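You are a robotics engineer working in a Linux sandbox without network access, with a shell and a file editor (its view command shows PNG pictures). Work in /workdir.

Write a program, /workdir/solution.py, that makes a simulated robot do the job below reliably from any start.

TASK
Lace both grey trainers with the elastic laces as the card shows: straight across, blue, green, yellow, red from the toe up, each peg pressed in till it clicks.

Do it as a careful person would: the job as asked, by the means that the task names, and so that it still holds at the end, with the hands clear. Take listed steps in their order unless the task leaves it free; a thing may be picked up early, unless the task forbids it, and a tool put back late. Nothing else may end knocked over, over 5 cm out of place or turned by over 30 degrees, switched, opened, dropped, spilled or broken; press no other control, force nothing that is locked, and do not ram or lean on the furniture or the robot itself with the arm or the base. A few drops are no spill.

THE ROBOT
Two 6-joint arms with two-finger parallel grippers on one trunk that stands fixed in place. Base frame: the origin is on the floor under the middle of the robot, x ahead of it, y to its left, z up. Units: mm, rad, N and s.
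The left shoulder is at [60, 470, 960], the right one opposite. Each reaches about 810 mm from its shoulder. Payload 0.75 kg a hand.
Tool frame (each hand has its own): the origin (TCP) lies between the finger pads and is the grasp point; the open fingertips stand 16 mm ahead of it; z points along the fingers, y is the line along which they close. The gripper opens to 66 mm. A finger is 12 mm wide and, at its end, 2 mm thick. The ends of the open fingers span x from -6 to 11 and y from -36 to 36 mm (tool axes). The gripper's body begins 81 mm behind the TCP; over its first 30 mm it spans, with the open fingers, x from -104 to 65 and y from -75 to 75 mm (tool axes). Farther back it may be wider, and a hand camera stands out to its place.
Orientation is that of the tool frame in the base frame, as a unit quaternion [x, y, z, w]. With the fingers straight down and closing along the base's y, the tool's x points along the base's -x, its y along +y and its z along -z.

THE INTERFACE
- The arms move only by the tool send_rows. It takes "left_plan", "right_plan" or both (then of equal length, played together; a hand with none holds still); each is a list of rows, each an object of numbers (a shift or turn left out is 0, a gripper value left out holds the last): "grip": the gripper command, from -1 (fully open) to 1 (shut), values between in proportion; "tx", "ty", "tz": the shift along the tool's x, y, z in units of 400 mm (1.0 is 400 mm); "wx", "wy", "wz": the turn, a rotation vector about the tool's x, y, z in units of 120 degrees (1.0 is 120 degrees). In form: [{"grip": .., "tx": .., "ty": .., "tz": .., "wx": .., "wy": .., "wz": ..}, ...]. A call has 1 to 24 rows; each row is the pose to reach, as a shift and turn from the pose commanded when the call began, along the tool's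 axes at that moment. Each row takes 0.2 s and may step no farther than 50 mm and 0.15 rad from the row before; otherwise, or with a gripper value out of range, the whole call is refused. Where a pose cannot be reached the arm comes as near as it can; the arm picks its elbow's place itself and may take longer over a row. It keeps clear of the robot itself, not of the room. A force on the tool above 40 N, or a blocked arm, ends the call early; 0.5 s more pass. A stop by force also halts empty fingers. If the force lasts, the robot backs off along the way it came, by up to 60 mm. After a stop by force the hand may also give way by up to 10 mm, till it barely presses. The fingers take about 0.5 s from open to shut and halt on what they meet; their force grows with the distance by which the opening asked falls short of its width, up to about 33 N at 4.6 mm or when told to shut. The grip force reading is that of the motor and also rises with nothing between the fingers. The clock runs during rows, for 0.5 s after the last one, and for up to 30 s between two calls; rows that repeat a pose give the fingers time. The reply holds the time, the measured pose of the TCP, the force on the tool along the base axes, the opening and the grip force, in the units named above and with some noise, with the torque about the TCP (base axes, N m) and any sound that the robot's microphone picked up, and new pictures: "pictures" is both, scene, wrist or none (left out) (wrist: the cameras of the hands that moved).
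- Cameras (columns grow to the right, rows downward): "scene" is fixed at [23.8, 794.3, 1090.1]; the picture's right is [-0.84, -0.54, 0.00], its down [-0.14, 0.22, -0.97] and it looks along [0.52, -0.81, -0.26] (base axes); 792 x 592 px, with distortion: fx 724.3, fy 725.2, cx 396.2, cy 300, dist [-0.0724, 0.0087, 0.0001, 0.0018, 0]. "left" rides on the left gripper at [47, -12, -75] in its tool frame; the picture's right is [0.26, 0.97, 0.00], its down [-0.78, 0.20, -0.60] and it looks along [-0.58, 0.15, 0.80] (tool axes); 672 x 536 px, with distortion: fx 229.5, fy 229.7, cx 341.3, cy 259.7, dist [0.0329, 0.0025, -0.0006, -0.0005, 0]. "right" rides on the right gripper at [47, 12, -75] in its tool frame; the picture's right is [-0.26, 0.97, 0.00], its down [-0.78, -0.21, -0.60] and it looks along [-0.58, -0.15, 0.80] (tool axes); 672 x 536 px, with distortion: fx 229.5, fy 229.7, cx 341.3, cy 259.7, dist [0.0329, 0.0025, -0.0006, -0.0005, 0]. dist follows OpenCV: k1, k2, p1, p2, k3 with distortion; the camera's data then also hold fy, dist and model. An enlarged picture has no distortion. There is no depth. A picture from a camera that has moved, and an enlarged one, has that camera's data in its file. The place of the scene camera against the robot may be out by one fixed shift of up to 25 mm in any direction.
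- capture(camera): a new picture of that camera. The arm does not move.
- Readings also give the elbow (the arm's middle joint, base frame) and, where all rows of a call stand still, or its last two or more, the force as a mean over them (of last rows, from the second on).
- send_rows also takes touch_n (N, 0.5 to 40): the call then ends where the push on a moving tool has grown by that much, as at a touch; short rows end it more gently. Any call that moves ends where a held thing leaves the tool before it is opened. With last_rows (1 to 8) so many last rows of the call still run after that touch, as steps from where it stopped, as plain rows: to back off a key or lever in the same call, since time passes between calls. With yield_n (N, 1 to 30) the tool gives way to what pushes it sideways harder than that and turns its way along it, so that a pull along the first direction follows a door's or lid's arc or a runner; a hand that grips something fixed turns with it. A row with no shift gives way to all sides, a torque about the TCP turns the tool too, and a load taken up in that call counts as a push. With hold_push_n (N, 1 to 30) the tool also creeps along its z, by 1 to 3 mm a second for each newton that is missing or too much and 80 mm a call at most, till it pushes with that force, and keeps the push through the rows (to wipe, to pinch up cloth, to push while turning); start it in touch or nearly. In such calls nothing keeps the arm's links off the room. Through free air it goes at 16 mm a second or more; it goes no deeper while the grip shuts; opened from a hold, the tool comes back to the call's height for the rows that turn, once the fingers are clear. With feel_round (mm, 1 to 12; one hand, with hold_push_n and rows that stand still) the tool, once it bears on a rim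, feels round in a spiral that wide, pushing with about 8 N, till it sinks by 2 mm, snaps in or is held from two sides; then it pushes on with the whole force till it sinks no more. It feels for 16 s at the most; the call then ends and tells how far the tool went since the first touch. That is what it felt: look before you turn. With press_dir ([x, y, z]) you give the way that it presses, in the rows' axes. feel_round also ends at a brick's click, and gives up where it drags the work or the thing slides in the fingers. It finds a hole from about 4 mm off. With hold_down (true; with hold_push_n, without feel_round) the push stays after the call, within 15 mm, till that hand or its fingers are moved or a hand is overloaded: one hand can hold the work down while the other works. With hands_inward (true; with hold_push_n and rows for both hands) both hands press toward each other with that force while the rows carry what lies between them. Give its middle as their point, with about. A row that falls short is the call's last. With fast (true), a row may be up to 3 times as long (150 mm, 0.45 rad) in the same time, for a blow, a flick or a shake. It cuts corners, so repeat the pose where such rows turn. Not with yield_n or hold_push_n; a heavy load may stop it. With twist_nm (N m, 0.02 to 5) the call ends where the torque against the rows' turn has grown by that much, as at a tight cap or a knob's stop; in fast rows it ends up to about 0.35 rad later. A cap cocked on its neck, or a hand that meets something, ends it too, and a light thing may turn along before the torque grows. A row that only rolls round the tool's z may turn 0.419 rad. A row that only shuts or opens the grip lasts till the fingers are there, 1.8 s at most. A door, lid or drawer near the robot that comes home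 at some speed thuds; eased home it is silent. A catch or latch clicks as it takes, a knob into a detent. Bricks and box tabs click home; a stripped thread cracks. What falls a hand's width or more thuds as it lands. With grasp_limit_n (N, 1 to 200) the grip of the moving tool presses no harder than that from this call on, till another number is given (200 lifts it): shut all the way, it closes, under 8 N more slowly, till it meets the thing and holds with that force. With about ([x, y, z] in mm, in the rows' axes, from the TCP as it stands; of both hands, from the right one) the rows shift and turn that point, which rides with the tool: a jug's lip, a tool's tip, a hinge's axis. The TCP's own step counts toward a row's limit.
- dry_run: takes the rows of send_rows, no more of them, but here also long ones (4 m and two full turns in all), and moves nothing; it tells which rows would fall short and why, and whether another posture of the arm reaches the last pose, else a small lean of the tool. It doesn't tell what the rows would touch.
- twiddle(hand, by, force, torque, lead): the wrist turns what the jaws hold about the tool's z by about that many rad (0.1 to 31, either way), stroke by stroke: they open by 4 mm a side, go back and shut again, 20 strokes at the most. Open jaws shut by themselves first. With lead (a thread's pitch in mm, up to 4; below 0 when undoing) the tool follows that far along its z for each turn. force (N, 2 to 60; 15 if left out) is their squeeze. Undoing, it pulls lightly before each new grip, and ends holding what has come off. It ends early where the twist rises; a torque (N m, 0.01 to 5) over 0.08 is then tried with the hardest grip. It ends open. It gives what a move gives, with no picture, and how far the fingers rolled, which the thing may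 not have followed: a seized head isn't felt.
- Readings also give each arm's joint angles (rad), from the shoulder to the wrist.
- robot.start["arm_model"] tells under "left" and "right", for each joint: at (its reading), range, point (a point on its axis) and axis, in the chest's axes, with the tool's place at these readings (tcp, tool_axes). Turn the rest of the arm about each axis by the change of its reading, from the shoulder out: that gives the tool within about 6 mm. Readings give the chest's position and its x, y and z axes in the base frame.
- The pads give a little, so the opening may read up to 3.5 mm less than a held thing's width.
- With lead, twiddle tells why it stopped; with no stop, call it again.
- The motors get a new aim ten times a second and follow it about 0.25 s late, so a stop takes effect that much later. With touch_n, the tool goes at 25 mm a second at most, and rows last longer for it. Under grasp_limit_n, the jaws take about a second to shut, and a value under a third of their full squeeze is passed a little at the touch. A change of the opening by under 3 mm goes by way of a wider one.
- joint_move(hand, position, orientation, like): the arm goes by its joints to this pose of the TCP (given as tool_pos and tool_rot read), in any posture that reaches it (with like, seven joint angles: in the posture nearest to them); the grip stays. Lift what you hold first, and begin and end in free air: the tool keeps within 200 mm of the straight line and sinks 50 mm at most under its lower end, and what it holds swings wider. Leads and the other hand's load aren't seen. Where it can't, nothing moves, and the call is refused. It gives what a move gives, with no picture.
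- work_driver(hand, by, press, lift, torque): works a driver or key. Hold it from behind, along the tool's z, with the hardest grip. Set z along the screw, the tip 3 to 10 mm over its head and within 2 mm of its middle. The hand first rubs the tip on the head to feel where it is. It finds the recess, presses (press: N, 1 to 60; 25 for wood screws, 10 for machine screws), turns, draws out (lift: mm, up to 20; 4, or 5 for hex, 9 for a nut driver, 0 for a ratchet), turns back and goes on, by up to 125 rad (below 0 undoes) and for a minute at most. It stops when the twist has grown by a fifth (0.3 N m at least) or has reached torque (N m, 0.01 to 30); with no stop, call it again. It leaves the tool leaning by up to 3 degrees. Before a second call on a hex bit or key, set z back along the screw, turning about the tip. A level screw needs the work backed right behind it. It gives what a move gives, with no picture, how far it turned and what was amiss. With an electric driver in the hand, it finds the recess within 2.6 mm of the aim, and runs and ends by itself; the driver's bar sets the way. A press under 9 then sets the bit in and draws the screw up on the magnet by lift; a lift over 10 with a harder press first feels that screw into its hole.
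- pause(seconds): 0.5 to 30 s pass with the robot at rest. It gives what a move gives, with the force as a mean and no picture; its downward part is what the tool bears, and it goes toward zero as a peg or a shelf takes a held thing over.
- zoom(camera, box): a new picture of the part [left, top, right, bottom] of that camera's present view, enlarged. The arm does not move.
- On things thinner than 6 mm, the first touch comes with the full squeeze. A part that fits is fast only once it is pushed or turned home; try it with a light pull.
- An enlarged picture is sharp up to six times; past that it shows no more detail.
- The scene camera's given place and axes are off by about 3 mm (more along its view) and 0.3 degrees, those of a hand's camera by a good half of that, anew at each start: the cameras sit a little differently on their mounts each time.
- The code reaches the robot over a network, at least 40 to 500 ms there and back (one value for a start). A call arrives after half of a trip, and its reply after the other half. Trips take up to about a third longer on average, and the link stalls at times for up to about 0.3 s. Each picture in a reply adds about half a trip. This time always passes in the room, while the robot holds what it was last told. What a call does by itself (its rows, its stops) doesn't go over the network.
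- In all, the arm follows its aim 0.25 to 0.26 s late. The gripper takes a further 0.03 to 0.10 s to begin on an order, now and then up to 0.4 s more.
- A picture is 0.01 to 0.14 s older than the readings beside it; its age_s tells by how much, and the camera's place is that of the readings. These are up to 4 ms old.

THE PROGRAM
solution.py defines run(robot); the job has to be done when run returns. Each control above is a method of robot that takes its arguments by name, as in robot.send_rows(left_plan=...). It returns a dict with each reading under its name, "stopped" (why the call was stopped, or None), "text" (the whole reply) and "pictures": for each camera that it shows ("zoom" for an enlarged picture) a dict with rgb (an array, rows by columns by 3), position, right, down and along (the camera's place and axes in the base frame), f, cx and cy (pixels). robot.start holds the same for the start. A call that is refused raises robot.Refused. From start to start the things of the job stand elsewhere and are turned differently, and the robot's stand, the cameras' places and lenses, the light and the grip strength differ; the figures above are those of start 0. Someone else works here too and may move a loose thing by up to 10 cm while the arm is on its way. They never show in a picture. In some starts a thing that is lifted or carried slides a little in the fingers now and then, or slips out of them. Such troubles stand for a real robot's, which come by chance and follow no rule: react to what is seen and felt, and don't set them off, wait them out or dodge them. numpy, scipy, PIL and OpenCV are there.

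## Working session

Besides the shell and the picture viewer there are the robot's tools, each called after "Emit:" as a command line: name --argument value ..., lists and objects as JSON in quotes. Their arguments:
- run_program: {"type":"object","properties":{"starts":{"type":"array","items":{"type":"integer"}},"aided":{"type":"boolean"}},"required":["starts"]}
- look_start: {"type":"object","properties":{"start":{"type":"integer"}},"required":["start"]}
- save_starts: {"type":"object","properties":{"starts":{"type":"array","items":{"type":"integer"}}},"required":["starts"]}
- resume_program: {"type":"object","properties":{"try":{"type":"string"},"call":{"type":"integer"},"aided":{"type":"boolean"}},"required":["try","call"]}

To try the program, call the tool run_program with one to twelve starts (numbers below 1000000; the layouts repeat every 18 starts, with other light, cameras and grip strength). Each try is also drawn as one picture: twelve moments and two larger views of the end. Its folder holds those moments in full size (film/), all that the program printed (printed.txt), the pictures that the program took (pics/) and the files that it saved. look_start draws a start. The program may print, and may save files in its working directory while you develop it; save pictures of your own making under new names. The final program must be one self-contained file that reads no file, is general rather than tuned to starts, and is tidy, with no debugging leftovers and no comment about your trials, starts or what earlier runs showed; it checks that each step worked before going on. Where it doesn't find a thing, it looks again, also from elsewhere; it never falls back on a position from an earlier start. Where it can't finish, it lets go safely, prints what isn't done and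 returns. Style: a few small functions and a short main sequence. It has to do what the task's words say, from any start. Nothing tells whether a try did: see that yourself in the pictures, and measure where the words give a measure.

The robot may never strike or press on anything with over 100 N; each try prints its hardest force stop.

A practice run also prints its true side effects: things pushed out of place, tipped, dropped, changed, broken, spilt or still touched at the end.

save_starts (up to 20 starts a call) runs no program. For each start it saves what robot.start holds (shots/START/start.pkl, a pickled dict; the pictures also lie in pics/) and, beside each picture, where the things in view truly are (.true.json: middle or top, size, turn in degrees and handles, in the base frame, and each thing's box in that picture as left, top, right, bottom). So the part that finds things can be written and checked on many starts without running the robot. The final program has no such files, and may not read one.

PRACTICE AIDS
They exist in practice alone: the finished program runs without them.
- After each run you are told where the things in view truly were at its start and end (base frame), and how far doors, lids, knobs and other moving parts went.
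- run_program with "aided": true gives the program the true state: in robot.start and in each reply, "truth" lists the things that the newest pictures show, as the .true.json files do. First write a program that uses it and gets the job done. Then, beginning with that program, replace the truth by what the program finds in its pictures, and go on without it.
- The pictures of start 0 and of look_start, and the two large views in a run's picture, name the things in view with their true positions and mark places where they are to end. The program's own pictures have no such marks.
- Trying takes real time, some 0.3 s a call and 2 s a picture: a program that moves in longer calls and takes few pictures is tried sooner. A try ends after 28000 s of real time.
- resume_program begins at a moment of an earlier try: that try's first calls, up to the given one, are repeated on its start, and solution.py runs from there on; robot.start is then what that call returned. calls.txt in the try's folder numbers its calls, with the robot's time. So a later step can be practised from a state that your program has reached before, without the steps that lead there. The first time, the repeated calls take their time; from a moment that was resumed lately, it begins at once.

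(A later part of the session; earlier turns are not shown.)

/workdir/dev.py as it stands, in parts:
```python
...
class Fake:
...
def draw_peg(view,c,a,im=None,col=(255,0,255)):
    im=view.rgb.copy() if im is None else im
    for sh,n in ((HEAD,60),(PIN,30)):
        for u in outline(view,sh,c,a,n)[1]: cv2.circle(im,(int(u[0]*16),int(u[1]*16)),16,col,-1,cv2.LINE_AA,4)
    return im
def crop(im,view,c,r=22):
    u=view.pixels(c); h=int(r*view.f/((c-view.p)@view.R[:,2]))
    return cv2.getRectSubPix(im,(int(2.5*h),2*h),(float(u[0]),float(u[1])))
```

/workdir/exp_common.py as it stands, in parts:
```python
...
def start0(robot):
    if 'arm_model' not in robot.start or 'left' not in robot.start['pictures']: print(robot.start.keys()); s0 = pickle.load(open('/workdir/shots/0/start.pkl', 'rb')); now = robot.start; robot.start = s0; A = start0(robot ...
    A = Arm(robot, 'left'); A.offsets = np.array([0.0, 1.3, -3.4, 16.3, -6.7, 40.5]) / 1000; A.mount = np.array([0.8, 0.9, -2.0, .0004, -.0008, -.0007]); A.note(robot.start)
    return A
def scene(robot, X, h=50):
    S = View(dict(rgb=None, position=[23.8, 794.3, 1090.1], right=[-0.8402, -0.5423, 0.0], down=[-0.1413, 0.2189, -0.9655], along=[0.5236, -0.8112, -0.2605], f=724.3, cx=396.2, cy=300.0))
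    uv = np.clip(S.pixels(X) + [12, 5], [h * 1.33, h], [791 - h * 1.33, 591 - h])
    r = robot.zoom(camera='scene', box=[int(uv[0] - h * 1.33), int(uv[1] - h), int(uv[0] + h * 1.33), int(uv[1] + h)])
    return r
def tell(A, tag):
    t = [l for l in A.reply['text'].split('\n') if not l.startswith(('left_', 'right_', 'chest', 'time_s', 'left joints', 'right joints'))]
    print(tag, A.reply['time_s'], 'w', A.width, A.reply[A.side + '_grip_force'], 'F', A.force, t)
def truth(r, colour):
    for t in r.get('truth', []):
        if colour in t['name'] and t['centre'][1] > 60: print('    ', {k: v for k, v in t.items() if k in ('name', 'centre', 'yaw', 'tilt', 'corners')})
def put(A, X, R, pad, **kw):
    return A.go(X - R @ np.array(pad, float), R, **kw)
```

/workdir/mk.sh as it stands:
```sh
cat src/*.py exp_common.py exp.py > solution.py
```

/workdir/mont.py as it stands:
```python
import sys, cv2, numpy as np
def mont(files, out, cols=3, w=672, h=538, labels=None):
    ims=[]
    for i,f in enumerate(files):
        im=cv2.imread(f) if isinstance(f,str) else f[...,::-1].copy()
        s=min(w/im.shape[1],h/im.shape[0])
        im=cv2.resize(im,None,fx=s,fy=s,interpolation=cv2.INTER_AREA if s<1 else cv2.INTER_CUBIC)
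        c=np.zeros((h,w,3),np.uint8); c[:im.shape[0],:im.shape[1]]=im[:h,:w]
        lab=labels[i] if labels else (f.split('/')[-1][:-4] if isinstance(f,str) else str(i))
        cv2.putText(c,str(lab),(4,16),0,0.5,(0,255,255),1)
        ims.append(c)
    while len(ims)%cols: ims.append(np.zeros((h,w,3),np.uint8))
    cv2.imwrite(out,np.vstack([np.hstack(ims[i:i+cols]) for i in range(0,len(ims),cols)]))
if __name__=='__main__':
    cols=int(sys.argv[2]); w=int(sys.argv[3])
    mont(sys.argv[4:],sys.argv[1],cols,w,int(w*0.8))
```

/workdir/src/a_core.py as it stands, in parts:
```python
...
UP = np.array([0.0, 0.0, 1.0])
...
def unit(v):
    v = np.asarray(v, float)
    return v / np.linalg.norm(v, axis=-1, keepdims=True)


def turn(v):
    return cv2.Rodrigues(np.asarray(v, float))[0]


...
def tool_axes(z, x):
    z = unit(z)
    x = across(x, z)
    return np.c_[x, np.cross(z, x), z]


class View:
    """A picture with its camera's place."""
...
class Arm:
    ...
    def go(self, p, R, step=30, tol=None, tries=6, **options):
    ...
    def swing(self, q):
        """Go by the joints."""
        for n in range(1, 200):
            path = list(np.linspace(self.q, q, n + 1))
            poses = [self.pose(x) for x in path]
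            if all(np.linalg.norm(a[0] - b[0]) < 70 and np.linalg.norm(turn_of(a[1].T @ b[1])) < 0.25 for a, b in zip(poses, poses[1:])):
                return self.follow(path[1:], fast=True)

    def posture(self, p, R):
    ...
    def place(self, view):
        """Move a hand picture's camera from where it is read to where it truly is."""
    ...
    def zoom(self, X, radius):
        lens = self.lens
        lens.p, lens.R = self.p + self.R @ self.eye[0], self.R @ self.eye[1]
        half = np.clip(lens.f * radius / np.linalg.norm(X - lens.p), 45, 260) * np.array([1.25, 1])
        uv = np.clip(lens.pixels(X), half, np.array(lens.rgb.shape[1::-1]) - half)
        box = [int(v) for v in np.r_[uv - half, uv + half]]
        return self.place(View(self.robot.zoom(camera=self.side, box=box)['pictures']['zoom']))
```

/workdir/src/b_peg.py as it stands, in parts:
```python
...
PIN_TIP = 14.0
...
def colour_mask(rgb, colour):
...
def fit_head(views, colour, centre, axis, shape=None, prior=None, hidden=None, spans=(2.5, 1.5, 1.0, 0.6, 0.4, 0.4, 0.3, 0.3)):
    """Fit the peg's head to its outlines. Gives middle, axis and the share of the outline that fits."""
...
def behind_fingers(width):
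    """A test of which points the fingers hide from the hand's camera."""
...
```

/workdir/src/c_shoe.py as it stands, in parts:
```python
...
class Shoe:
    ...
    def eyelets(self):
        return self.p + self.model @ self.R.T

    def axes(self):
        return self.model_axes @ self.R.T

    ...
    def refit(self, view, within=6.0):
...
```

```bash
cd /workdir && cat src/b_peg.py src/c_shoe.py exp_common.py exp.py dev.py; ls runs/010_start0 runs/010_start0/pics; cat runs/010_start0/printed.txt | head -60
```

```text
CIRCLE = np.c_[np.cos(np.arange(48) * np.pi / 24), np.sin(np.arange(48) * np.pi / 24)]


def lathe(profile):
    return np.vstack([np.c_[r * CIRCLE, np.full(len(CIRCLE), z)] for r, z in profile])


def head_shape(half=6.0, top=1.4, foot=0.6):
    t = np.linspace(0, np.pi / 2, 4)
    return lathe([(6 - e + e * np.cos(a), s * (half - e + e * np.sin(a))) for s, e in ((-1, top), (1, foot)) for a in t])


HEAD = head_shape()
PIN = lathe([(1.8, 6.0), (1.8, 11.8), (0.7, 14.0)])
PIN_TIP = 14.0


def sample(img, uv):
    uv = np.asarray(uv, np.float32)
    out = cv2.remap(img, uv.reshape(-1, uv.shape[-2], 2), None, cv2.INTER_LINEAR, borderMode=cv2.BORDER_REPLICATE)
    return out.reshape(uv.shape[:-1] + img.shape[2:])


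def colour_mask(rgb, colour):
    r, g, b = cv2.split(cv2.GaussianBlur(rgb.astype(np.float32), (0, 0), 0.8) + 3)
    if colour == 'blue':
        return (b > 1.6 * r) & (b > 1.15 * g) & (b > 25)
    if colour == 'green':
        return (g > 1.45 * r) & (g > 1.35 * b) & (g > 22)
    if colour == 'yellow':
        return (g > 3.0 * b) & (g > 0.5 * r) & (r > 0.9 * g) & (r > 35)
    return (r > 2.7 * g) & (r > 2.2 * b) & (r > 30)


def outline(view, shape, centre, axis, count=80):
    """Evenly spread points on the outline of a turned shape: in space, in the picture, and their normals."""
    X = centre + shape @ tool_axes(axis, np.eye(3)[np.abs(axis).argmin()]).T
    uv = view.pixels(X)
    hull = cv2.convexHull(uv.astype(np.float32), returnPoints=False)[:, 0]
    hull = np.r_[hull, hull[0]]
    edges = np.diff(uv[hull], axis=0)
    run = np.r_[0, np.cumsum(np.linalg.norm(edges, axis=1))]
    s = (np.arange(count) + 0.5) / count * run[-1]
    X = np.stack([np.interp(s, run, X[hull, k]) for k in range(3)], 1)
    return X, view.pixels(X), unit(edges[np.searchsorted(run, s) - 1])[:, ::-1] * [1, -1]


def edge_offsets(view, mask, uv, normals, span):
    """How far outside each outline point the coloured patch ends, in pixels (nan where it doesn't)."""
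    steps = np.arange(-span - 4, span + 4.1, 0.5)
    where = uv[:, None] + steps[:, None] * normals[:, None]
    inside = sample(mask, where)
    drop = (inside[:, :-16] + inside[:, 4:-12] - inside[:, 12:-4] - inside[:, 16:]) / 2 + 0.5 * (inside[:, 7:-9] - inside[:, 9:-7])
    k = (drop - 0.2 * np.abs(steps[8:-8]) / span).argmax(1)
    rows = np.arange(len(k))
    colours = sample(view.float, where)[rows[:, None], k[:, None] + np.arange(17)]
    slope = np.linalg.norm(colours[:, 2:] - colours[:, :-2], axis=2)
    weight = np.maximum(slope - 0.6 * slope.max(1, keepdims=True), 0) + 1e-9
    found = steps[k + 8] + (weight * np.arange(-3.5, 3.6, 0.5)).sum(1) / weight.sum(1)
    size = np.array(mask.shape[::-1])
    return np.where((drop[rows, k] > 0.9) & ((uv > 4) & (uv < size - 5)).all(1), found, np.nan)


def fit_head(views, colour, centre, axis, shape=None, prior=None, hidden=None, spans=(2.5, 1.5, 1.0, 0.6, 0.4, 0.4, 0.3, 0.3)):
    """Fit the peg's head to its outlines. Gives middle, axis and the share of the outline that fits."""
    shape = HEAD if shape is None else shape
    for view in views:
        if getattr(view, 'colour', None) != colour:
            view.float, view.mask, view.colour = view.rgb.astype(np.float32), colour_mask(view.rgb, colour).astype(np.float32), colour
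    for span in spans:
        A, b, good = [], [], []
        for view in views:
            X, uv, normals = outline(view, shape, centre, axis)
            scale = view.f / ((centre - view.p) @ view.R[:, 2])
            miss = edge_offsets(view, view.mask, uv, normals, np.ceil(span * scale) + 1) / scale
            if hidden is not None:
                miss[hidden(view, X)] = np.nan
            ok = np.isfinite(miss)
            n = np.stack([((view.pixels(X + 0.1 * e) - uv) * normals).sum(1) for e in np.eye(3)], 1) * 10 / scale
            w = 1 / np.sqrt(1 + (miss[ok] / (0.25 * span)) ** 2) / (0.3 * span)
            A.append(np.c_[n, np.cross(X - centre, n)][ok] * w[:, None])
            b.append(miss[ok] * w)
            good.append(np.exp(-(np.nan_to_num(miss, nan=9) / 0.2) ** 2))
        A.append(np.diag([0.15] * 3 + [4] * 3))
        b.append(np.zeros(6))
        if prior is not None:
            rows, wanted = prior(centre, axis)
            A.append(rows)
            b.append(wanted)
        step = np.linalg.lstsq(np.vstack(A), np.concatenate(b), rcond=None)[0]
        centre, axis = centre + step[:3], turn(step[3:]) @ axis
    return centre, axis, np.mean(good)


def behind_fingers(width):
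    """A test of which points the fingers hide from the hand's camera."""
    def hidden(view, X):
        p, R = view.tool
        x, y, z = np.moveaxis((X[:, None] + unit(view.p - X)[:, None] * np.linspace(0, 60, 61)[:, None] - p) @ R, 2, 0)
        back = TIP + 0.6 - z
        return ((back > 0) & (np.abs(x - 3.6) < 5.6 + 0.36 * back) & (np.abs(y) > width / 2 - 0.5 + 0.02 * back)).any(1)
    return hidden


# A left shoe's eyelets, pair by pair from the toe (x to the toe, y to its left, z above the floor), and their axes.
EYELETS = np.array([[37.2, 25.6, 810.3], [37.2, -25.7, 810.2], [12.2, 27.5, 815.3], [12.4, -27.3, 815.2],
                    [-12.5, 28.6, 820.2], [-12.0, -28.55, 819.9], [-37.55, 29.75, 824.8], [-36.9, -29.9, 823.8]])
EYELET_AXES = unit([[.32, -.04, .95], [.32, .03, .95], [.22, .12, .97], [.21, -.14, .97],
                    [.26, .2, .945], [.22, -.25, .94], [.19, .36, .91], [.14, -.53, .84]])
HOLE = 2.25


def fit_disc(grey, centre, shape):
    """The ellipse that bounds a dark disc in a lighter ring, or None."""
    radii = np.linspace(0.3, 1.7, 29)
    for _ in range(3):
        spokes = CIRCLE @ shape.T
        profile = sample(grey, centre + radii[:, None] * spokes[:, None])
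        dark, light = np.median(profile[:, :4]), np.median(profile[:, 19:27], axis=1)
        if np.percentile(light, 15) < 1.45 * dark:
            return None
        level = (dark + np.minimum(light, np.median(light))) / 2
        k, j = np.maximum((profile > level[:, None]).argmax(1), 1), np.arange(len(CIRCLE))
        r = radii[k - 1] + 0.05 * np.clip((level - profile[j, k - 1]) / (profile[j, k] - profile[j, k - 1] + 1e-6), 0, 1)
        centre, (a, b), t = cv2.fitEllipse((centre + r[:, None] * spokes).astype(np.float32))
        if not 0.5 < a <= b < 200:
            return None
        centre, shape = np.array(centre), turn(UP * np.radians(t))[:2, :2] * [a / 2, b / 2]
    return (centre, shape) if r.std() < 0.05 + 0.25 / a else None


def dark_discs(rgb, smallest):
    grey = cv2.GaussianBlur(rgb.astype(np.float32).mean(2), (0, 0), 0.6) + 8
    found = []
    for level in np.geomspace(16, 130, 17):
        _, labels, stats, centres = cv2.connectedComponentsWithStats((grey < level).astype(np.uint8), connectivity=4)
        area = stats[:, 4]
        for i in np.flatnonzero((area > 2 * smallest ** 2) & (area < 5000) & (area > 0.4 * stats[:, 2] * stats[:, 3])):
            x, y, w, h = stats[i, :4]
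            if i == 0 or any(np.hypot(*(centres[i] - c)) < max(2, min(w, h) / 2) for c, _ in found):
                continue
            spread, axes = np.linalg.eigh(np.cov(np.argwhere(labels[y:y + h, x:x + w] == i)[:, ::-1].T, bias=True) + np.eye(2) / 12)
            if spread[0] > 0.06 * spread[1] and area[i] > 0.88 * 4 * np.pi * np.sqrt(spread.prod()):
                disc = fit_disc(grey, centres[i], axes * 2 * np.sqrt(spread))
                if disc:
                    found.append(disc)
    return found


class Shoe:
    def __init__(self, sign, p, R):
        order = np.arange(8) ^ (sign < 0)
        self.model, self.model_axes = EYELETS[order] * [1, sign, 1] - [0, 0, 817], EYELET_AXES[order] * [1, sign, 1]
        self.p, self.R = np.array(p, float), R

    def eyelets(self):
        return self.p + self.model @ self.R.T

    def axes(self):
        return self.model_axes @ self.R.T

    def match(self, view, within):
        """The eyelets seen in a picture: their numbers and pixels."""
        scale = view.f / ((self.eyelets() - view.p) @ view.R[:, 2])
        discs = dark_discs(view.rgb, max(1.0, 0.25 * HOLE * scale.min()))
        ks, seen = [], []
        for k, uv in enumerate(view.pixels(self.eyelets())):
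            near = [c for c, shape in discs if np.hypot(*(c - uv)) < within * scale[k] and 0.7 < np.linalg.norm(shape, 2) / (HOLE * scale[k]) < 1.45]
            if len(near) == 1:
                ks.append(k)
                seen.append(near[0])
        return np.array(ks, int), np.array(seen)

    def refit(self, view, within=6.0):
        ks, seen = self.match(view, within)
        if len(ks) == 0:
            return 0
        scale = view.f / ((self.p - view.p) @ view.R[:, 2])

        def misses(x):
            X = self.p + x[:3] + self.model[ks] @ (turn(x[3:]) @ self.R).T
            return np.r_[(view.pixels(X) - seen).ravel() / scale / 0.1, x / [2, 2, 0.7, 0.004, 0.004, 0.02]]
        x = least_squares(misses, np.zeros(6), loss='soft_l1', x_scale=[1, 1, 1, .01, .01, .01]).x
        print('   refit', ks, x[:3], np.degrees(x[3:]))
        self.p, self.R = self.p + x[:3], turn(x[3:]) @ self.R
        return len(ks)

import pickle
np.set_printoptions(suppress=True, linewidth=200, precision=2)
LOG = []
def start0(robot):
    if 'arm_model' not in robot.start or 'left' not in robot.start['pictures']: print(robot.start.keys()); s0 = pickle.load(open('/workdir/shots/0/start.pkl', 'rb')); now = robot.start; robot.start = s0; A = start0(robot); robot.start = now; A.note(now); return A
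    A = Arm(robot, 'left'); A.offsets = np.array([0.0, 1.3, -3.4, 16.3, -6.7, 40.5]) / 1000; A.mount = np.array([0.8, 0.9, -2.0, .0004, -.0008, -.0007]); A.note(robot.start)
    return A
def scene(robot, X, h=50):
    S = View(dict(rgb=None, position=[23.8, 794.3, 1090.1], right=[-0.8402, -0.5423, 0.0], down=[-0.1413, 0.2189, -0.9655], along=[0.5236, -0.8112, -0.2605], f=724.3, cx=396.2, cy=300.0))
    uv = np.clip(S.pixels(X) + [12, 5], [h * 1.33, h], [791 - h * 1.33, 591 - h])
    r = robot.zoom(camera='scene', box=[int(uv[0] - h * 1.33), int(uv[1] - h), int(uv[0] + h * 1.33), int(uv[1] + h)])
    return r
def tell(A, tag):
    t = [l for l in A.reply['text'].split('\n') if not l.startswith(('left_', 'right_', 'chest', 'time_s', 'left joints', 'right joints'))]
    print(tag, A.reply['time_s'], 'w', A.width, A.reply[A.side + '_grip_force'], 'F', A.force, t)
def truth(r, colour):
    for t in r.get('truth', []):
        if colour in t['name'] and t['centre'][1] > 60: print('    ', {k: v for k, v in t.items() if k in ('name', 'centre', 'yaw', 'tilt', 'corners')})
def put(A, X, R, pad, **kw):
    return A.go(X - R @ np.array(pad, float), R, **kw)
def in_hand(A, colour, c, a):
    v = A.zoom(A.p + A.R @ c, 25); p, R = v.tool
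    c1, a1, q = fit_head([v], colour, p + R @ c, R @ a, hidden=behind_fingers(A.width))
    c, a = R.T @ (c1 - p), R.T @ a1
    print('in hand', c, a, q); LOG.append((v, c1, a1))
    return c, a
def run(robot):
    A = start0(robot); A.grip = 1.0
    c, a = in_hand(A, 'yellow', np.array([3.6, 0, 16]), unit([-np.cos(.66), 0, np.sin(.66)]))
    shoe = Shoe(1, [521.4, 137.6, 816.5], turn(UP * -0.009))
    k = 4; n = shoe.axes()[k]
    R = tool_axes(-n, np.array([1., 0, 0])) @ tool_axes(a, np.array([1., 0, 0])).T
    pad = c + a * PIN_TIP
    A.go(A.p + [0, 0, 70], A.R)
    q = A.posture(shoe.eyelets()[k] + [0, 0, 100] - R @ pad, R); print(A.q, q)
    A.swing(q)
    put(A, shoe.eyelets()[k] + n * 45, R, pad, step=10)
    v = A.zoom(shoe.p, 55); shoe.refit(v); scene(robot, shoe.p)
    c, a = in_hand(A, 'yellow', c, a); pad = c + a * PIN_TIP
    put(A, shoe.eyelets()[k] + n * 15, R, pad, step=5)
    v = A.zoom(shoe.p, 45); shoe.refit(v); scene(robot, shoe.p)
    put(A, shoe.eyelets()[k] + n * 3, R, pad, step=3, tol=0.5)
    v = A.zoom(shoe.p, 45); shoe.refit(v); scene(robot, shoe.p, 35)
    for d in (-2, -5, -8, -11):
        put(A, shoe.eyelets()[k] + n * d, R, pad, step=1.5)
        e = A.p + A.R @ pad - shoe.eyelets()[k]
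        tell(A, 'depth %.1f side %s' % (e @ n, e - n * (e @ n))); truth(scene(robot, shoe.p, 35), 'yellow')
    pickle.dump(LOG, open('log.pkl', 'wb'))
import pickle,sys,glob,json,os
exec(open('/workdir/src/a_core.py').read()); [exec(open(f).read(),globals()) for f in sorted(glob.glob('/workdir/src/*.py'))[1:]]
from mont import mont
np.set_printoptions(suppress=True,linewidth=200,precision=2)
class Fake:
    def __init__(s,n): s.start=pickle.load(open(f'/workdir/shots/{n}/start.pkl','rb'))
def draw_peg(view,c,a,im=None,col=(255,0,255)):
    im=view.rgb.copy() if im is None else im
    for sh,n in ((HEAD,60),(PIN,30)):
        for u in outline(view,sh,c,a,n)[1]: cv2.circle(im,(int(u[0]*16),int(u[1]*16)),16,col,-1,cv2.LINE_AA,4)
    return im
def crop(im,view,c,r=22):
    u=view.pixels(c); h=int(r*view.f/((c-view.p)@view.R[:,2]))
    return cv2.getRectSubPix(im,(int(2.5*h),2*h),(float(u[0]),float(u[1])))
runs/010_start0:
calls.txt
film
film.png
log.pkl
pics
printed.txt
solution.py

runs/010_start0/pics:
046_zoom.json
046_zoom.png
053_zoom.json
053_zoom.png
054_zoom.json
054_zoom.png
055_zoom.json
055_zoom.png
057_zoom.json
057_zoom.png
058_zoom.json
058_zoom.png
068_zoom.json
068_zoom.png
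069_zoom.json
069_zoom.png
071_zoom.json
071_zoom.png
073_zoom.json
073_zoom.png
075_zoom.json
075_zoom.png
078_zoom.json
078_zoom.png
dict_keys(['stopped', 'text', 'time_s', 'left_tool_pos', 'left_tool_rot', 'left_contact_force', 'left_wrist_torque', 'left_grip_width', 'left_grip_force', 'left_joint angles', 'left_elbow', 'right_tool_pos', 'right_tool_rot', 'right_contact_force', 'right_wrist_torque', 'right_grip_width', 'right_grip_force', 'right_joint angles', 'right_elbow', "left joints allow a turn about the tool's z of", 'chest position', 'chest axes', 'truth', 'pictures', 'arm_model'])
in hand [ 0.08  4.78 26.95] [-0.69 -0.12  0.72] 0.03473577141505295
[0.35 0.44 1.45 0.26 1.78 0.45] [ 0.56  0.26  1.72  0.06  0.56 -2.66]
   refit [0 1 3 6] [ 0.64 -0.16  1.31] [-0.03 -0.19  0.12]
in hand [ 0.55  6.42 26.2 ] [-0.7  -0.58  0.42] 0.06602764795753215
   refit [1 2 3 6] [-0.07 -0.11  0.29] [ 0.08 -0.05  0.04]
      err [-0.68  1.08 -0.24] [-1.4 -2.6  6.   5.4 -4.  -2.7]
      err [-1.16  0.61 -1.21] [-0.5  0.7  0.   3.3  7.1 -2.7]
      err [ 0.11  1.66 -0.62] [ -0.1   0.1  -0.5 -24.7   4.9  19.3]
      err [1.03 0.49 0.16] [ -0.1   0.5  -0.1 -13.7  -3.9  14.3]
      err [ 0.45  0.73 -0.14] [  0.   -0.    1.  -13.6  -2.3  14.3]
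      err [0.38 0.78 0.2 ] [  0.   -1.    1.5 -13.6  -2.2  14.3]
   refit [1 2 3 5] [ 0.12  0.14 -0.29] [ 0.05 -0.06 -0.03]
depth -2.9 side [-0.78  0.25  0.16] 58.0 w 10.7 33.1 F [ 2.4 -0.9  2.9] []
     {'name': 'yellow elastic lace', 'centre': [524.0, 149.0, 829.0], 'corners': [[510.0, 168.0, 837.0], [539.0, 138.0, 813.0], [539.0, 138.0, 813.0], [510.0, 168.0, 837.0]]}
     {'name': 'yellow lace peg', 'centre': [541.0, 140.0, 806.0], 'yaw': 168.0, 'tilt': 66}
     {'name': 'yellow lace peg', 'centre': [506.0, 172.0, 832.0], 'yaw': -68.0, 'tilt': 31}
depth -5.5 side [-0.03  0.99 -0.2 ] 59.4 w 10.7 33.4 F [ 1.  -1.   3.1] []
     {'name': 'yellow elastic lace', 'centre': [524.0, 149.0, 826.0], 'corners': [[510.0, 168.0, 834.0], [540.0, 137.0, 812.0], [540.0, 137.0, 812.0], [510.0, 168.0, 834.0]]}
     {'name': 'yellow lace peg', 'centre': [543.0, 139.0, 805.0], 'yaw': 160.0, 'tilt': 61}
     {'name': 'yellow lace peg', 'centre': [506.0, 173.0, 830.0], 'yaw': -68.0, 'tilt': 31}
depth -5.5 side [ 1.06  0.44 -0.39] 60.8 w 10.7 32.9 F [-0.8  0.7  6.9] []
     {'name': 'yellow elastic lace', 'centre': [525.0, 149.0, 826.0], 'corners': [[511.0, 168.0, 834.0], [541.0, 137.0, 812.0], [541.0, 137.0, 812.0], [511.0, 168.0, 834.0]]}
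     {'name': 'yellow lace peg', 'centre': [543.0, 139.0, 805.0], 'yaw': 160.0, 'tilt': 62}
     {'name': 'yellow lace peg', 'centre': [506.0, 172.0, 830.0], 'yaw': -68.0, 'tilt': 33}
depth -5.7 side [ 2.01  0.24 -0.61] 62.5 w 10.7 32.9 F [0.8 1.5 7.9] []
     {'name': 'yellow elastic lace', 'centre': [525.0, 149.0, 826.0], 'corners': [[511.0, 167.0, 833.0], [541.0, 136.0, 811.0], [541.0, 136.0, 811.0], [511.0, 167.0, 833.0]]}
     {'name': 'yellow lace peg', 'centre': [544.0, 138.0, 804.0], 'yaw': 162.0, 'tilt': 63}
     {'name': 'yellow lace peg', 'centre': [507.0, 172.0, 829.0], 'yaw': -68.0, 'tilt': 35}
Traceback (most recent call last):
  File "solution.py", line 474, in run
    pickle.dump(LOG, open('log.pkl', 'wb'))
    ~~~~~~~~~~~^^^^^^^^^^^^^^^^^^^^^^^^^^^^
_pickle.PicklingError: Can't pickle <class '<run_path>.View'>: import of module '<run_path>' failed
```

```bash
cd /workdir && python3 mont.py v/a.png 3 640 runs/010_start0/pics/{046,053,055,057,068,054,058,069,078}_zoom.png; cat runs/010_start0/calls.txt | tail -45
```

```text
22 21.9 s send_rows
23 22.8 s send_rows
24 23.7 s send_rows
25 24.6 s send_rows
26 25.4 s send_rows
27 26.3 s send_rows
28 26.5 s zoom
29 26.8 s zoom
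30 28.6 s send_rows
31 28.8 s zoom
32 29.1 s zoom
33 30.9 s send_rows
34 31.1 s zoom
35 33.5 s send_rows
36 33.6 s zoom
37 33.9 s zoom
38 37.2 s send_rows
39 37.4 s zoom
40 38.5 s joint_move
41 39.8 s send_rows
42 43.5 s send_rows
43 45.4 s send_rows
44 45.6 s zoom
45 46.0 s zoom
46 46.3 s zoom
47 48.5 s send_rows
48 48.7 s zoom
49 49.0 s zoom
50 50.8 s send_rows
51 51.7 s send_rows
52 52.6 s send_rows
53 53.5 s send_rows
54 54.3 s send_rows
55 55.2 s send_rows
56 56.1 s send_rows
57 56.3 s zoom
58 56.6 s zoom
59 58.0 s send_rows
60 58.2 s zoom
61 59.4 s send_rows
62 59.6 s zoom
63 60.8 s send_rows
64 61.0 s zoom
65 62.5 s send_rows
66 62.7 s zoom
```

View /workdir/v/a.png

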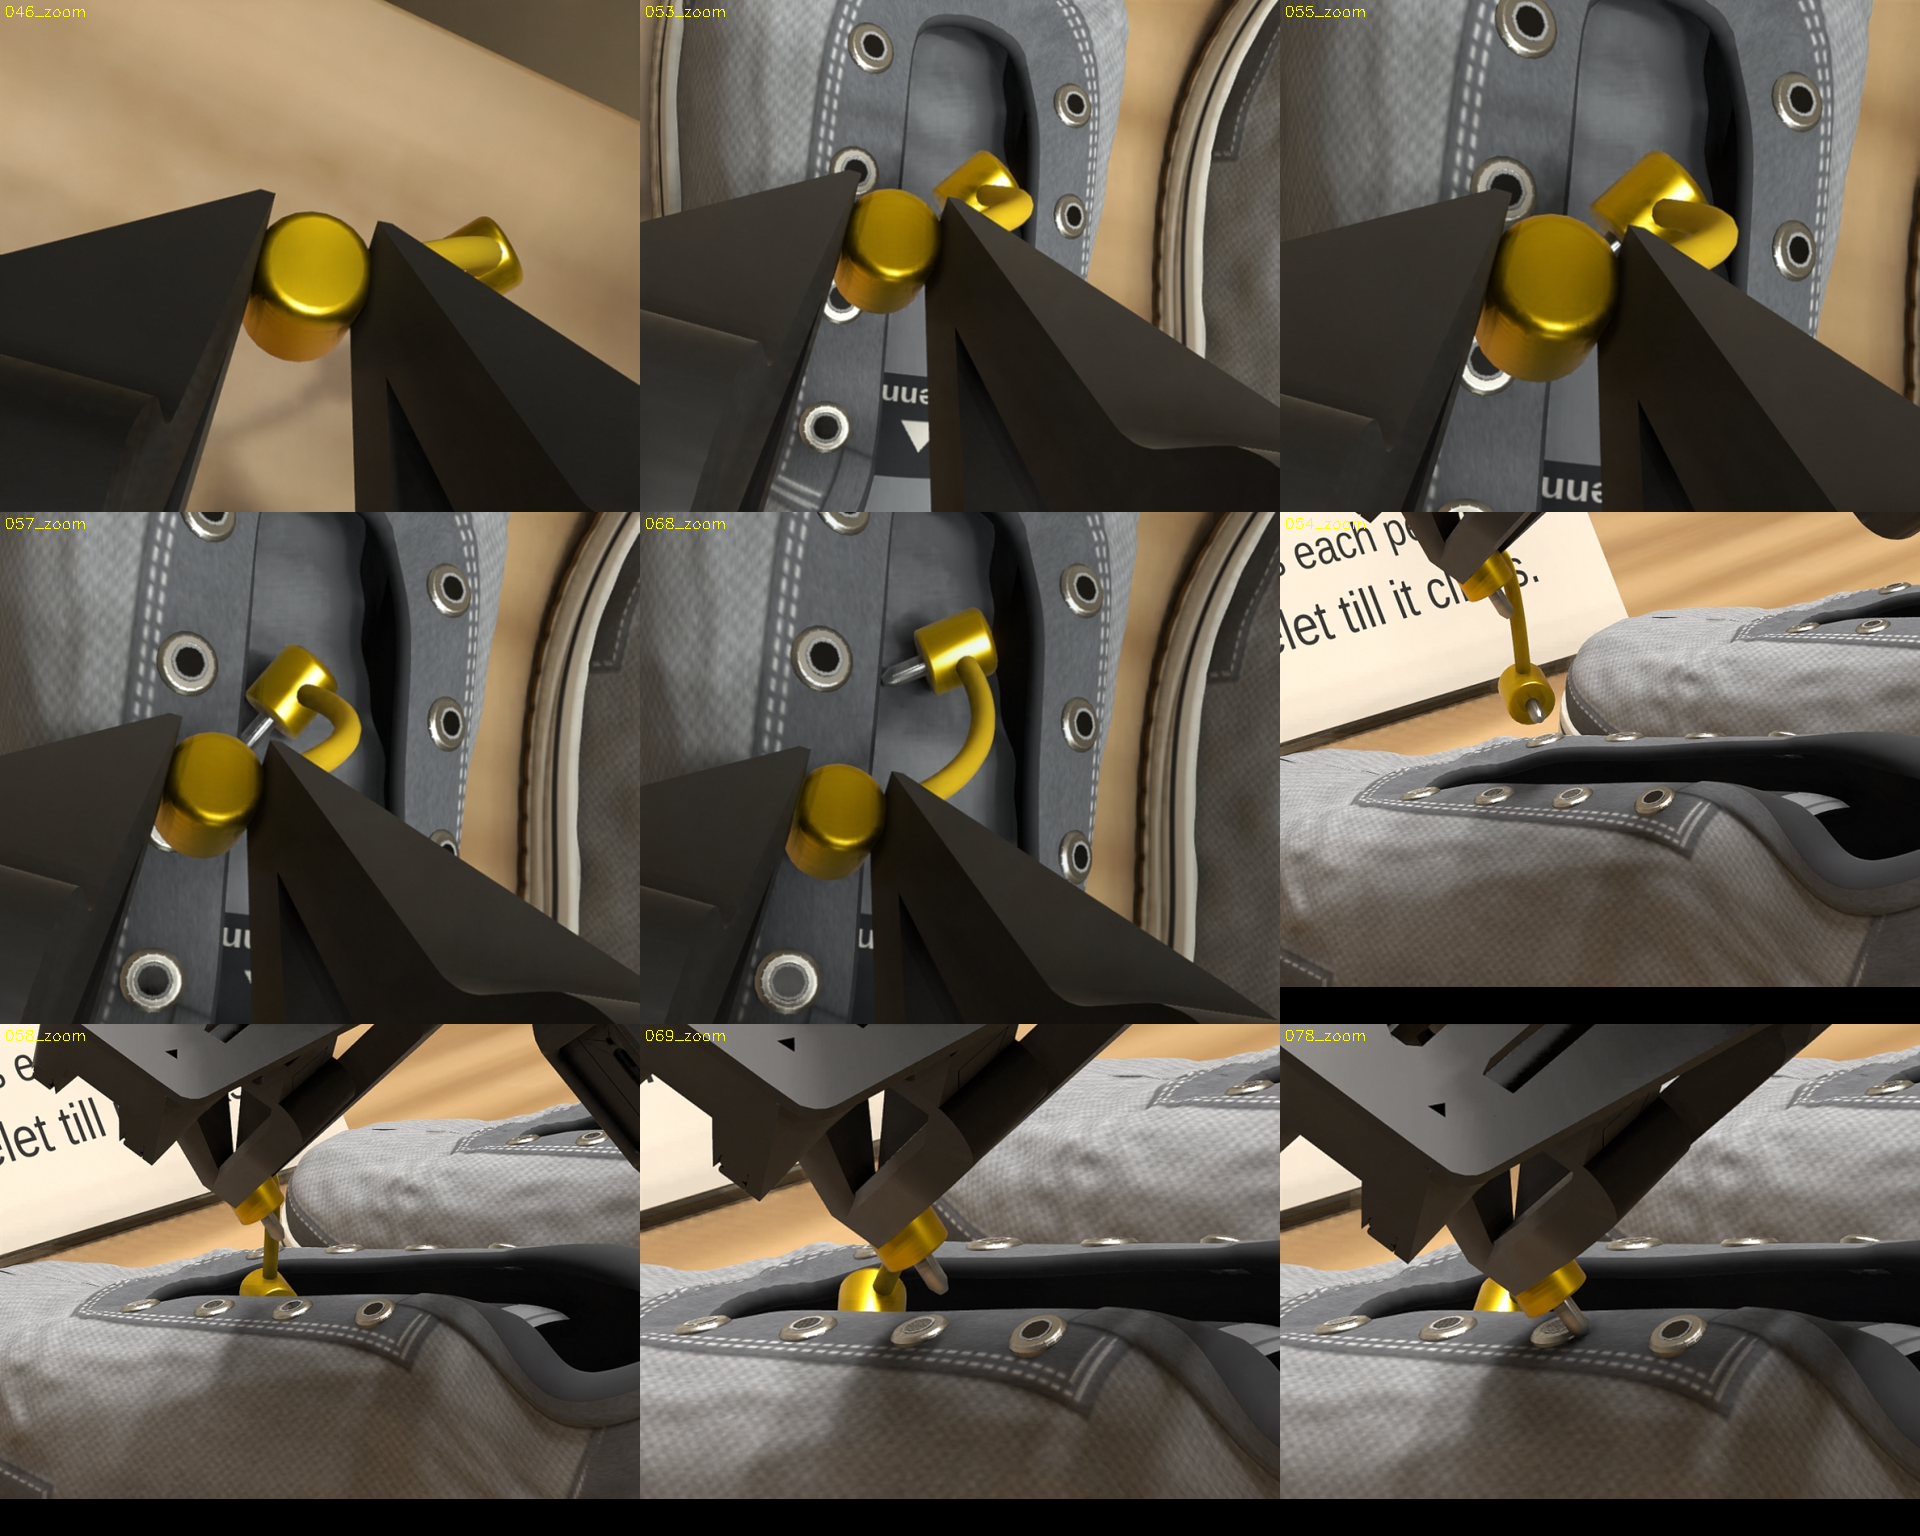

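```bash
cd /workdir && cat runs/010_start0/pics/046_zoom.json; cat > t8.py <<'E'
from dev import *
from PIL import Image
exec(open('exp_common.py').read())
A=start0(Fake(0))
def load(A,f):
    d=json.load(open(f+'.json')); d['rgb']=np.array(Image.open(f+'.png').convert('RGB')); return d
d=load(A,'runs/010_start0/pics/046_zoom'); print({k:v for k,v in d.items() if k!='rgb'})
E
python3 t8.py
```

```text
{"position": [393.1, 284.8, 966.8], "right": [-0.3229, 0.9364, 0.1373], "down": [0.9463, 0.3173, 0.0618], "along": [0.0143, 0.1498, -0.9886], "f": 1089.7, "cx": 332.5, "cy": 467.4, "age_s": 0.042}{'position': [393.1, 284.8, 966.8], 'right': [-0.3229, 0.9364, 0.1373], 'down': [0.9463, 0.3173, 0.0618], 'along': [0.0143, 0.1498, -0.9886], 'f': 1089.7, 'cx': 332.5, 'cy': 467.4, 'age_s': 0.042}
```

```bash
cd /workdir && cat >> dev.py <<'E'
from PIL import Image
def load(f):
    d=json.load(open(f+'.json')); d['rgb']=np.array(Image.open(f+'.png').convert('RGB')); return d
E
cat > t8.py <<'E'
from dev import *
exec(open('exp_common.py').read())
A=start0(Fake(0)); A.q=np.array([0.35,0.44,1.45,0.26,1.78,0.45])
v=A.place(View(load('runs/010_start0/pics/046_zoom'))); p,R=v.tool
c,a=np.array([3.6,0,16]),unit([-np.cos(.66),0,np.sin(.66)])
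ims=[draw_peg(v,p+R@c,R@a)]
m=colour_mask(v.rgb,'yellow'); ims.append(np.dstack([m*255]*3).astype(np.uint8))
for hid in (behind_fingers(10.5),None):
    c1,a1,q=fit_head([v],'yellow',p+R@c,R@a,hidden=hid); print(R.T@(c1-p),R.T@a1,q)
    ims.append(draw_peg(v,c1,a1))
mont(ims,'v/a.png',2,672,538)
E
python3 t8.py
```

```text
[-0.32  4.43 28.03] [-0.71 -0.08  0.7 ] 0.037272253778379186
[-5.28  2.55 28.59] [-0.66  0.19  0.73] 0.4336969172134861
```

View /workdir/v/a.png

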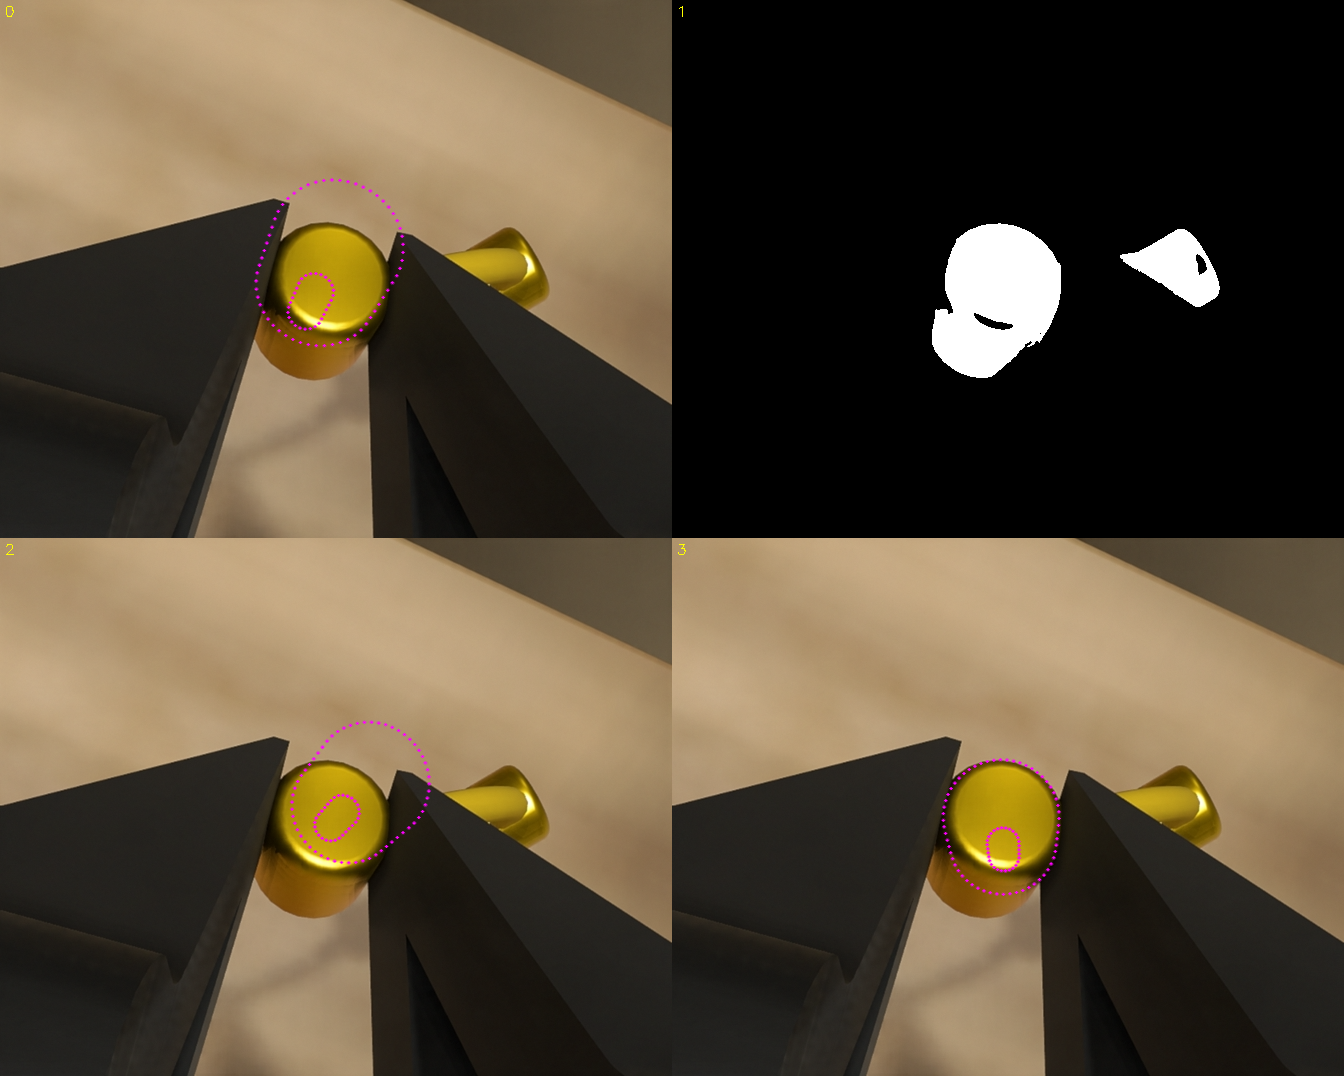

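```bash
cd /workdir && cat >> src/b_peg.py <<'E'


def held_peg(view, colour, centre, axis, width):
    """The pose of a gripped peg in the tool's axes, searched for round a guess."""
    p, R = view.tool
    y = R[:, 1]

    def gripped(c, a):
        return np.array([np.r_[y, 0, 0, 0] / 0.3, np.r_[0, 0, 0, np.cross(a, y)] / 0.03]), -np.array([(c - p) @ y / 0.3, a @ y / 0.03])
    fits = [fit_head([view], colour, p + R @ (centre + [dx, 0, 0]), R @ turn([0, pitch, 0]) @ axis, prior=gripped)
            for dx in (-4, 0, 4) for pitch in (-0.25, 0, 0.25)]
    c, a, quality = max(fits, key=lambda fit: fit[2])
    return R.T @ (c - p), R.T @ a, quality
E
cat > t8.py <<'E'
from dev import *
import time
exec(open('exp_common.py').read())
A=start0(Fake(0)); ims=[]
for n,q in (('046',[0.35,0.44,1.45,0.26,1.78,0.45]),('055',[ 0.56,0.26,1.72,0.06,0.56,-2.66]),('057',[ 0.56,0.26,1.72,0.06,0.56,-2.66]),('068',[ 0.56,0.26,1.72,0.06,0.56,-2.66])):
    A.q=np.array(q)
    v=A.place(View(load(f'runs/010_start0/pics/{n}_zoom'))); p,R=v.tool
    c,a=np.array([2,0,16]),unit([-np.cos(.66),0,np.sin(.66)])
    t=time.time(); c,a,q=held_peg(v,'yellow',c,a,10.5); print(c,a,q,c+14*a,time.time()-t)
    ims.append(crop(draw_peg(v,p+R@c,R@a),v,p+R@c,14))
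mont(ims,'v/a.png',2,672,538)
E
python3 t8.py
```

```text
[-1.09  0.47 17.28] [-0.79  0.01  0.61] 0.5484145151375197 [-12.2    0.54  25.79] 0.059937477111816406
[-4.04  0.92 24.28] [-0.77 -0.02  0.63] 0.44516056404357673 [-14.85   0.69  33.17] 0.049198150634765625
[-3.87  0.99 24.42] [-0.71  0.01  0.71] 0.40907594075037235 [-13.75   1.17  34.34] 0.04609179496765137
[-3.35  1.06 23.37] [-0.71  0.01  0.71] 0.4814775547632982 [-13.26   1.17  33.26] 0.04463052749633789
```

View /workdir/v/a.png

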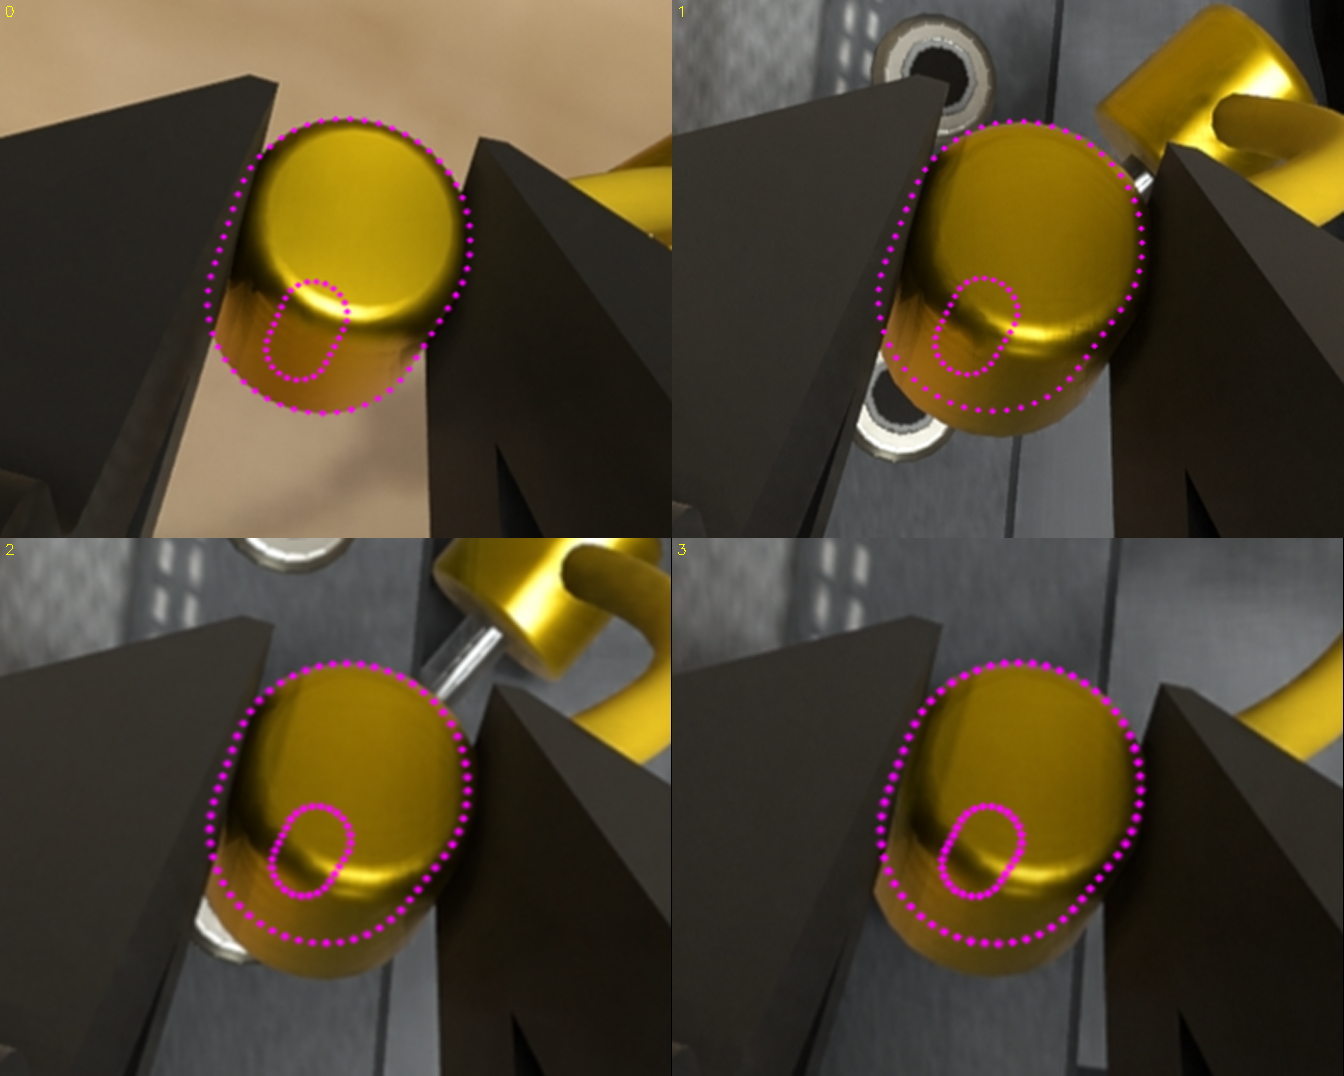

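```bash
cd /workdir && cat > exp.py <<'E'
def run(robot):
    A = start0(robot); A.grip = 1.0
    c, a = np.array([-1.09,0.47,17.28]), unit([-0.79,0.01,0.61])
    shoe = Shoe(1, [521.9, 137.5, 817.7], turn(UP * -0.008))
    k = 4; n = shoe.axes()[k]
    R = tool_axes(-n, np.array([1., -0.5, 0])) @ tool_axes(a, np.array([1., 0, 0])).T
    pad = c + a * PIN_TIP
    A.go(A.p + [0, 0, 70], A.R)
    q = A.posture(shoe.eyelets()[k] + [0, 0, 100] - R @ pad, R); print(A.q, q)
    A.swing(q)
    put(A, shoe.eyelets()[k] + n * 25, R, pad, step=10)
    v = A.zoom(shoe.p, 45); shoe.refit(v)
    put(A, shoe.eyelets()[k] + n * 3, R, pad, step=3, tol=0.6)
    v = A.zoom(shoe.p, 45); shoe.refit(v); scene(robot, shoe.p, 35)
    for d in (-2, -5, -8, -11, -15, -20, -25):
        put(A, shoe.eyelets()[k] + n * d, R, pad, step=1.5)
        e = A.p + A.R @ pad - shoe.eyelets()[k]
        tell(A, 'depth %.1f side %s' % (e @ n, e - n * (e @ n)))
        if d in (-5, -11, -25): truth(scene(robot, shoe.p, 35), 'yellow')
        if 'click' in A.reply['text']: break
    A.zoom(shoe.p, 45)
E
sh mk.sh
```

```text
(no output)
```

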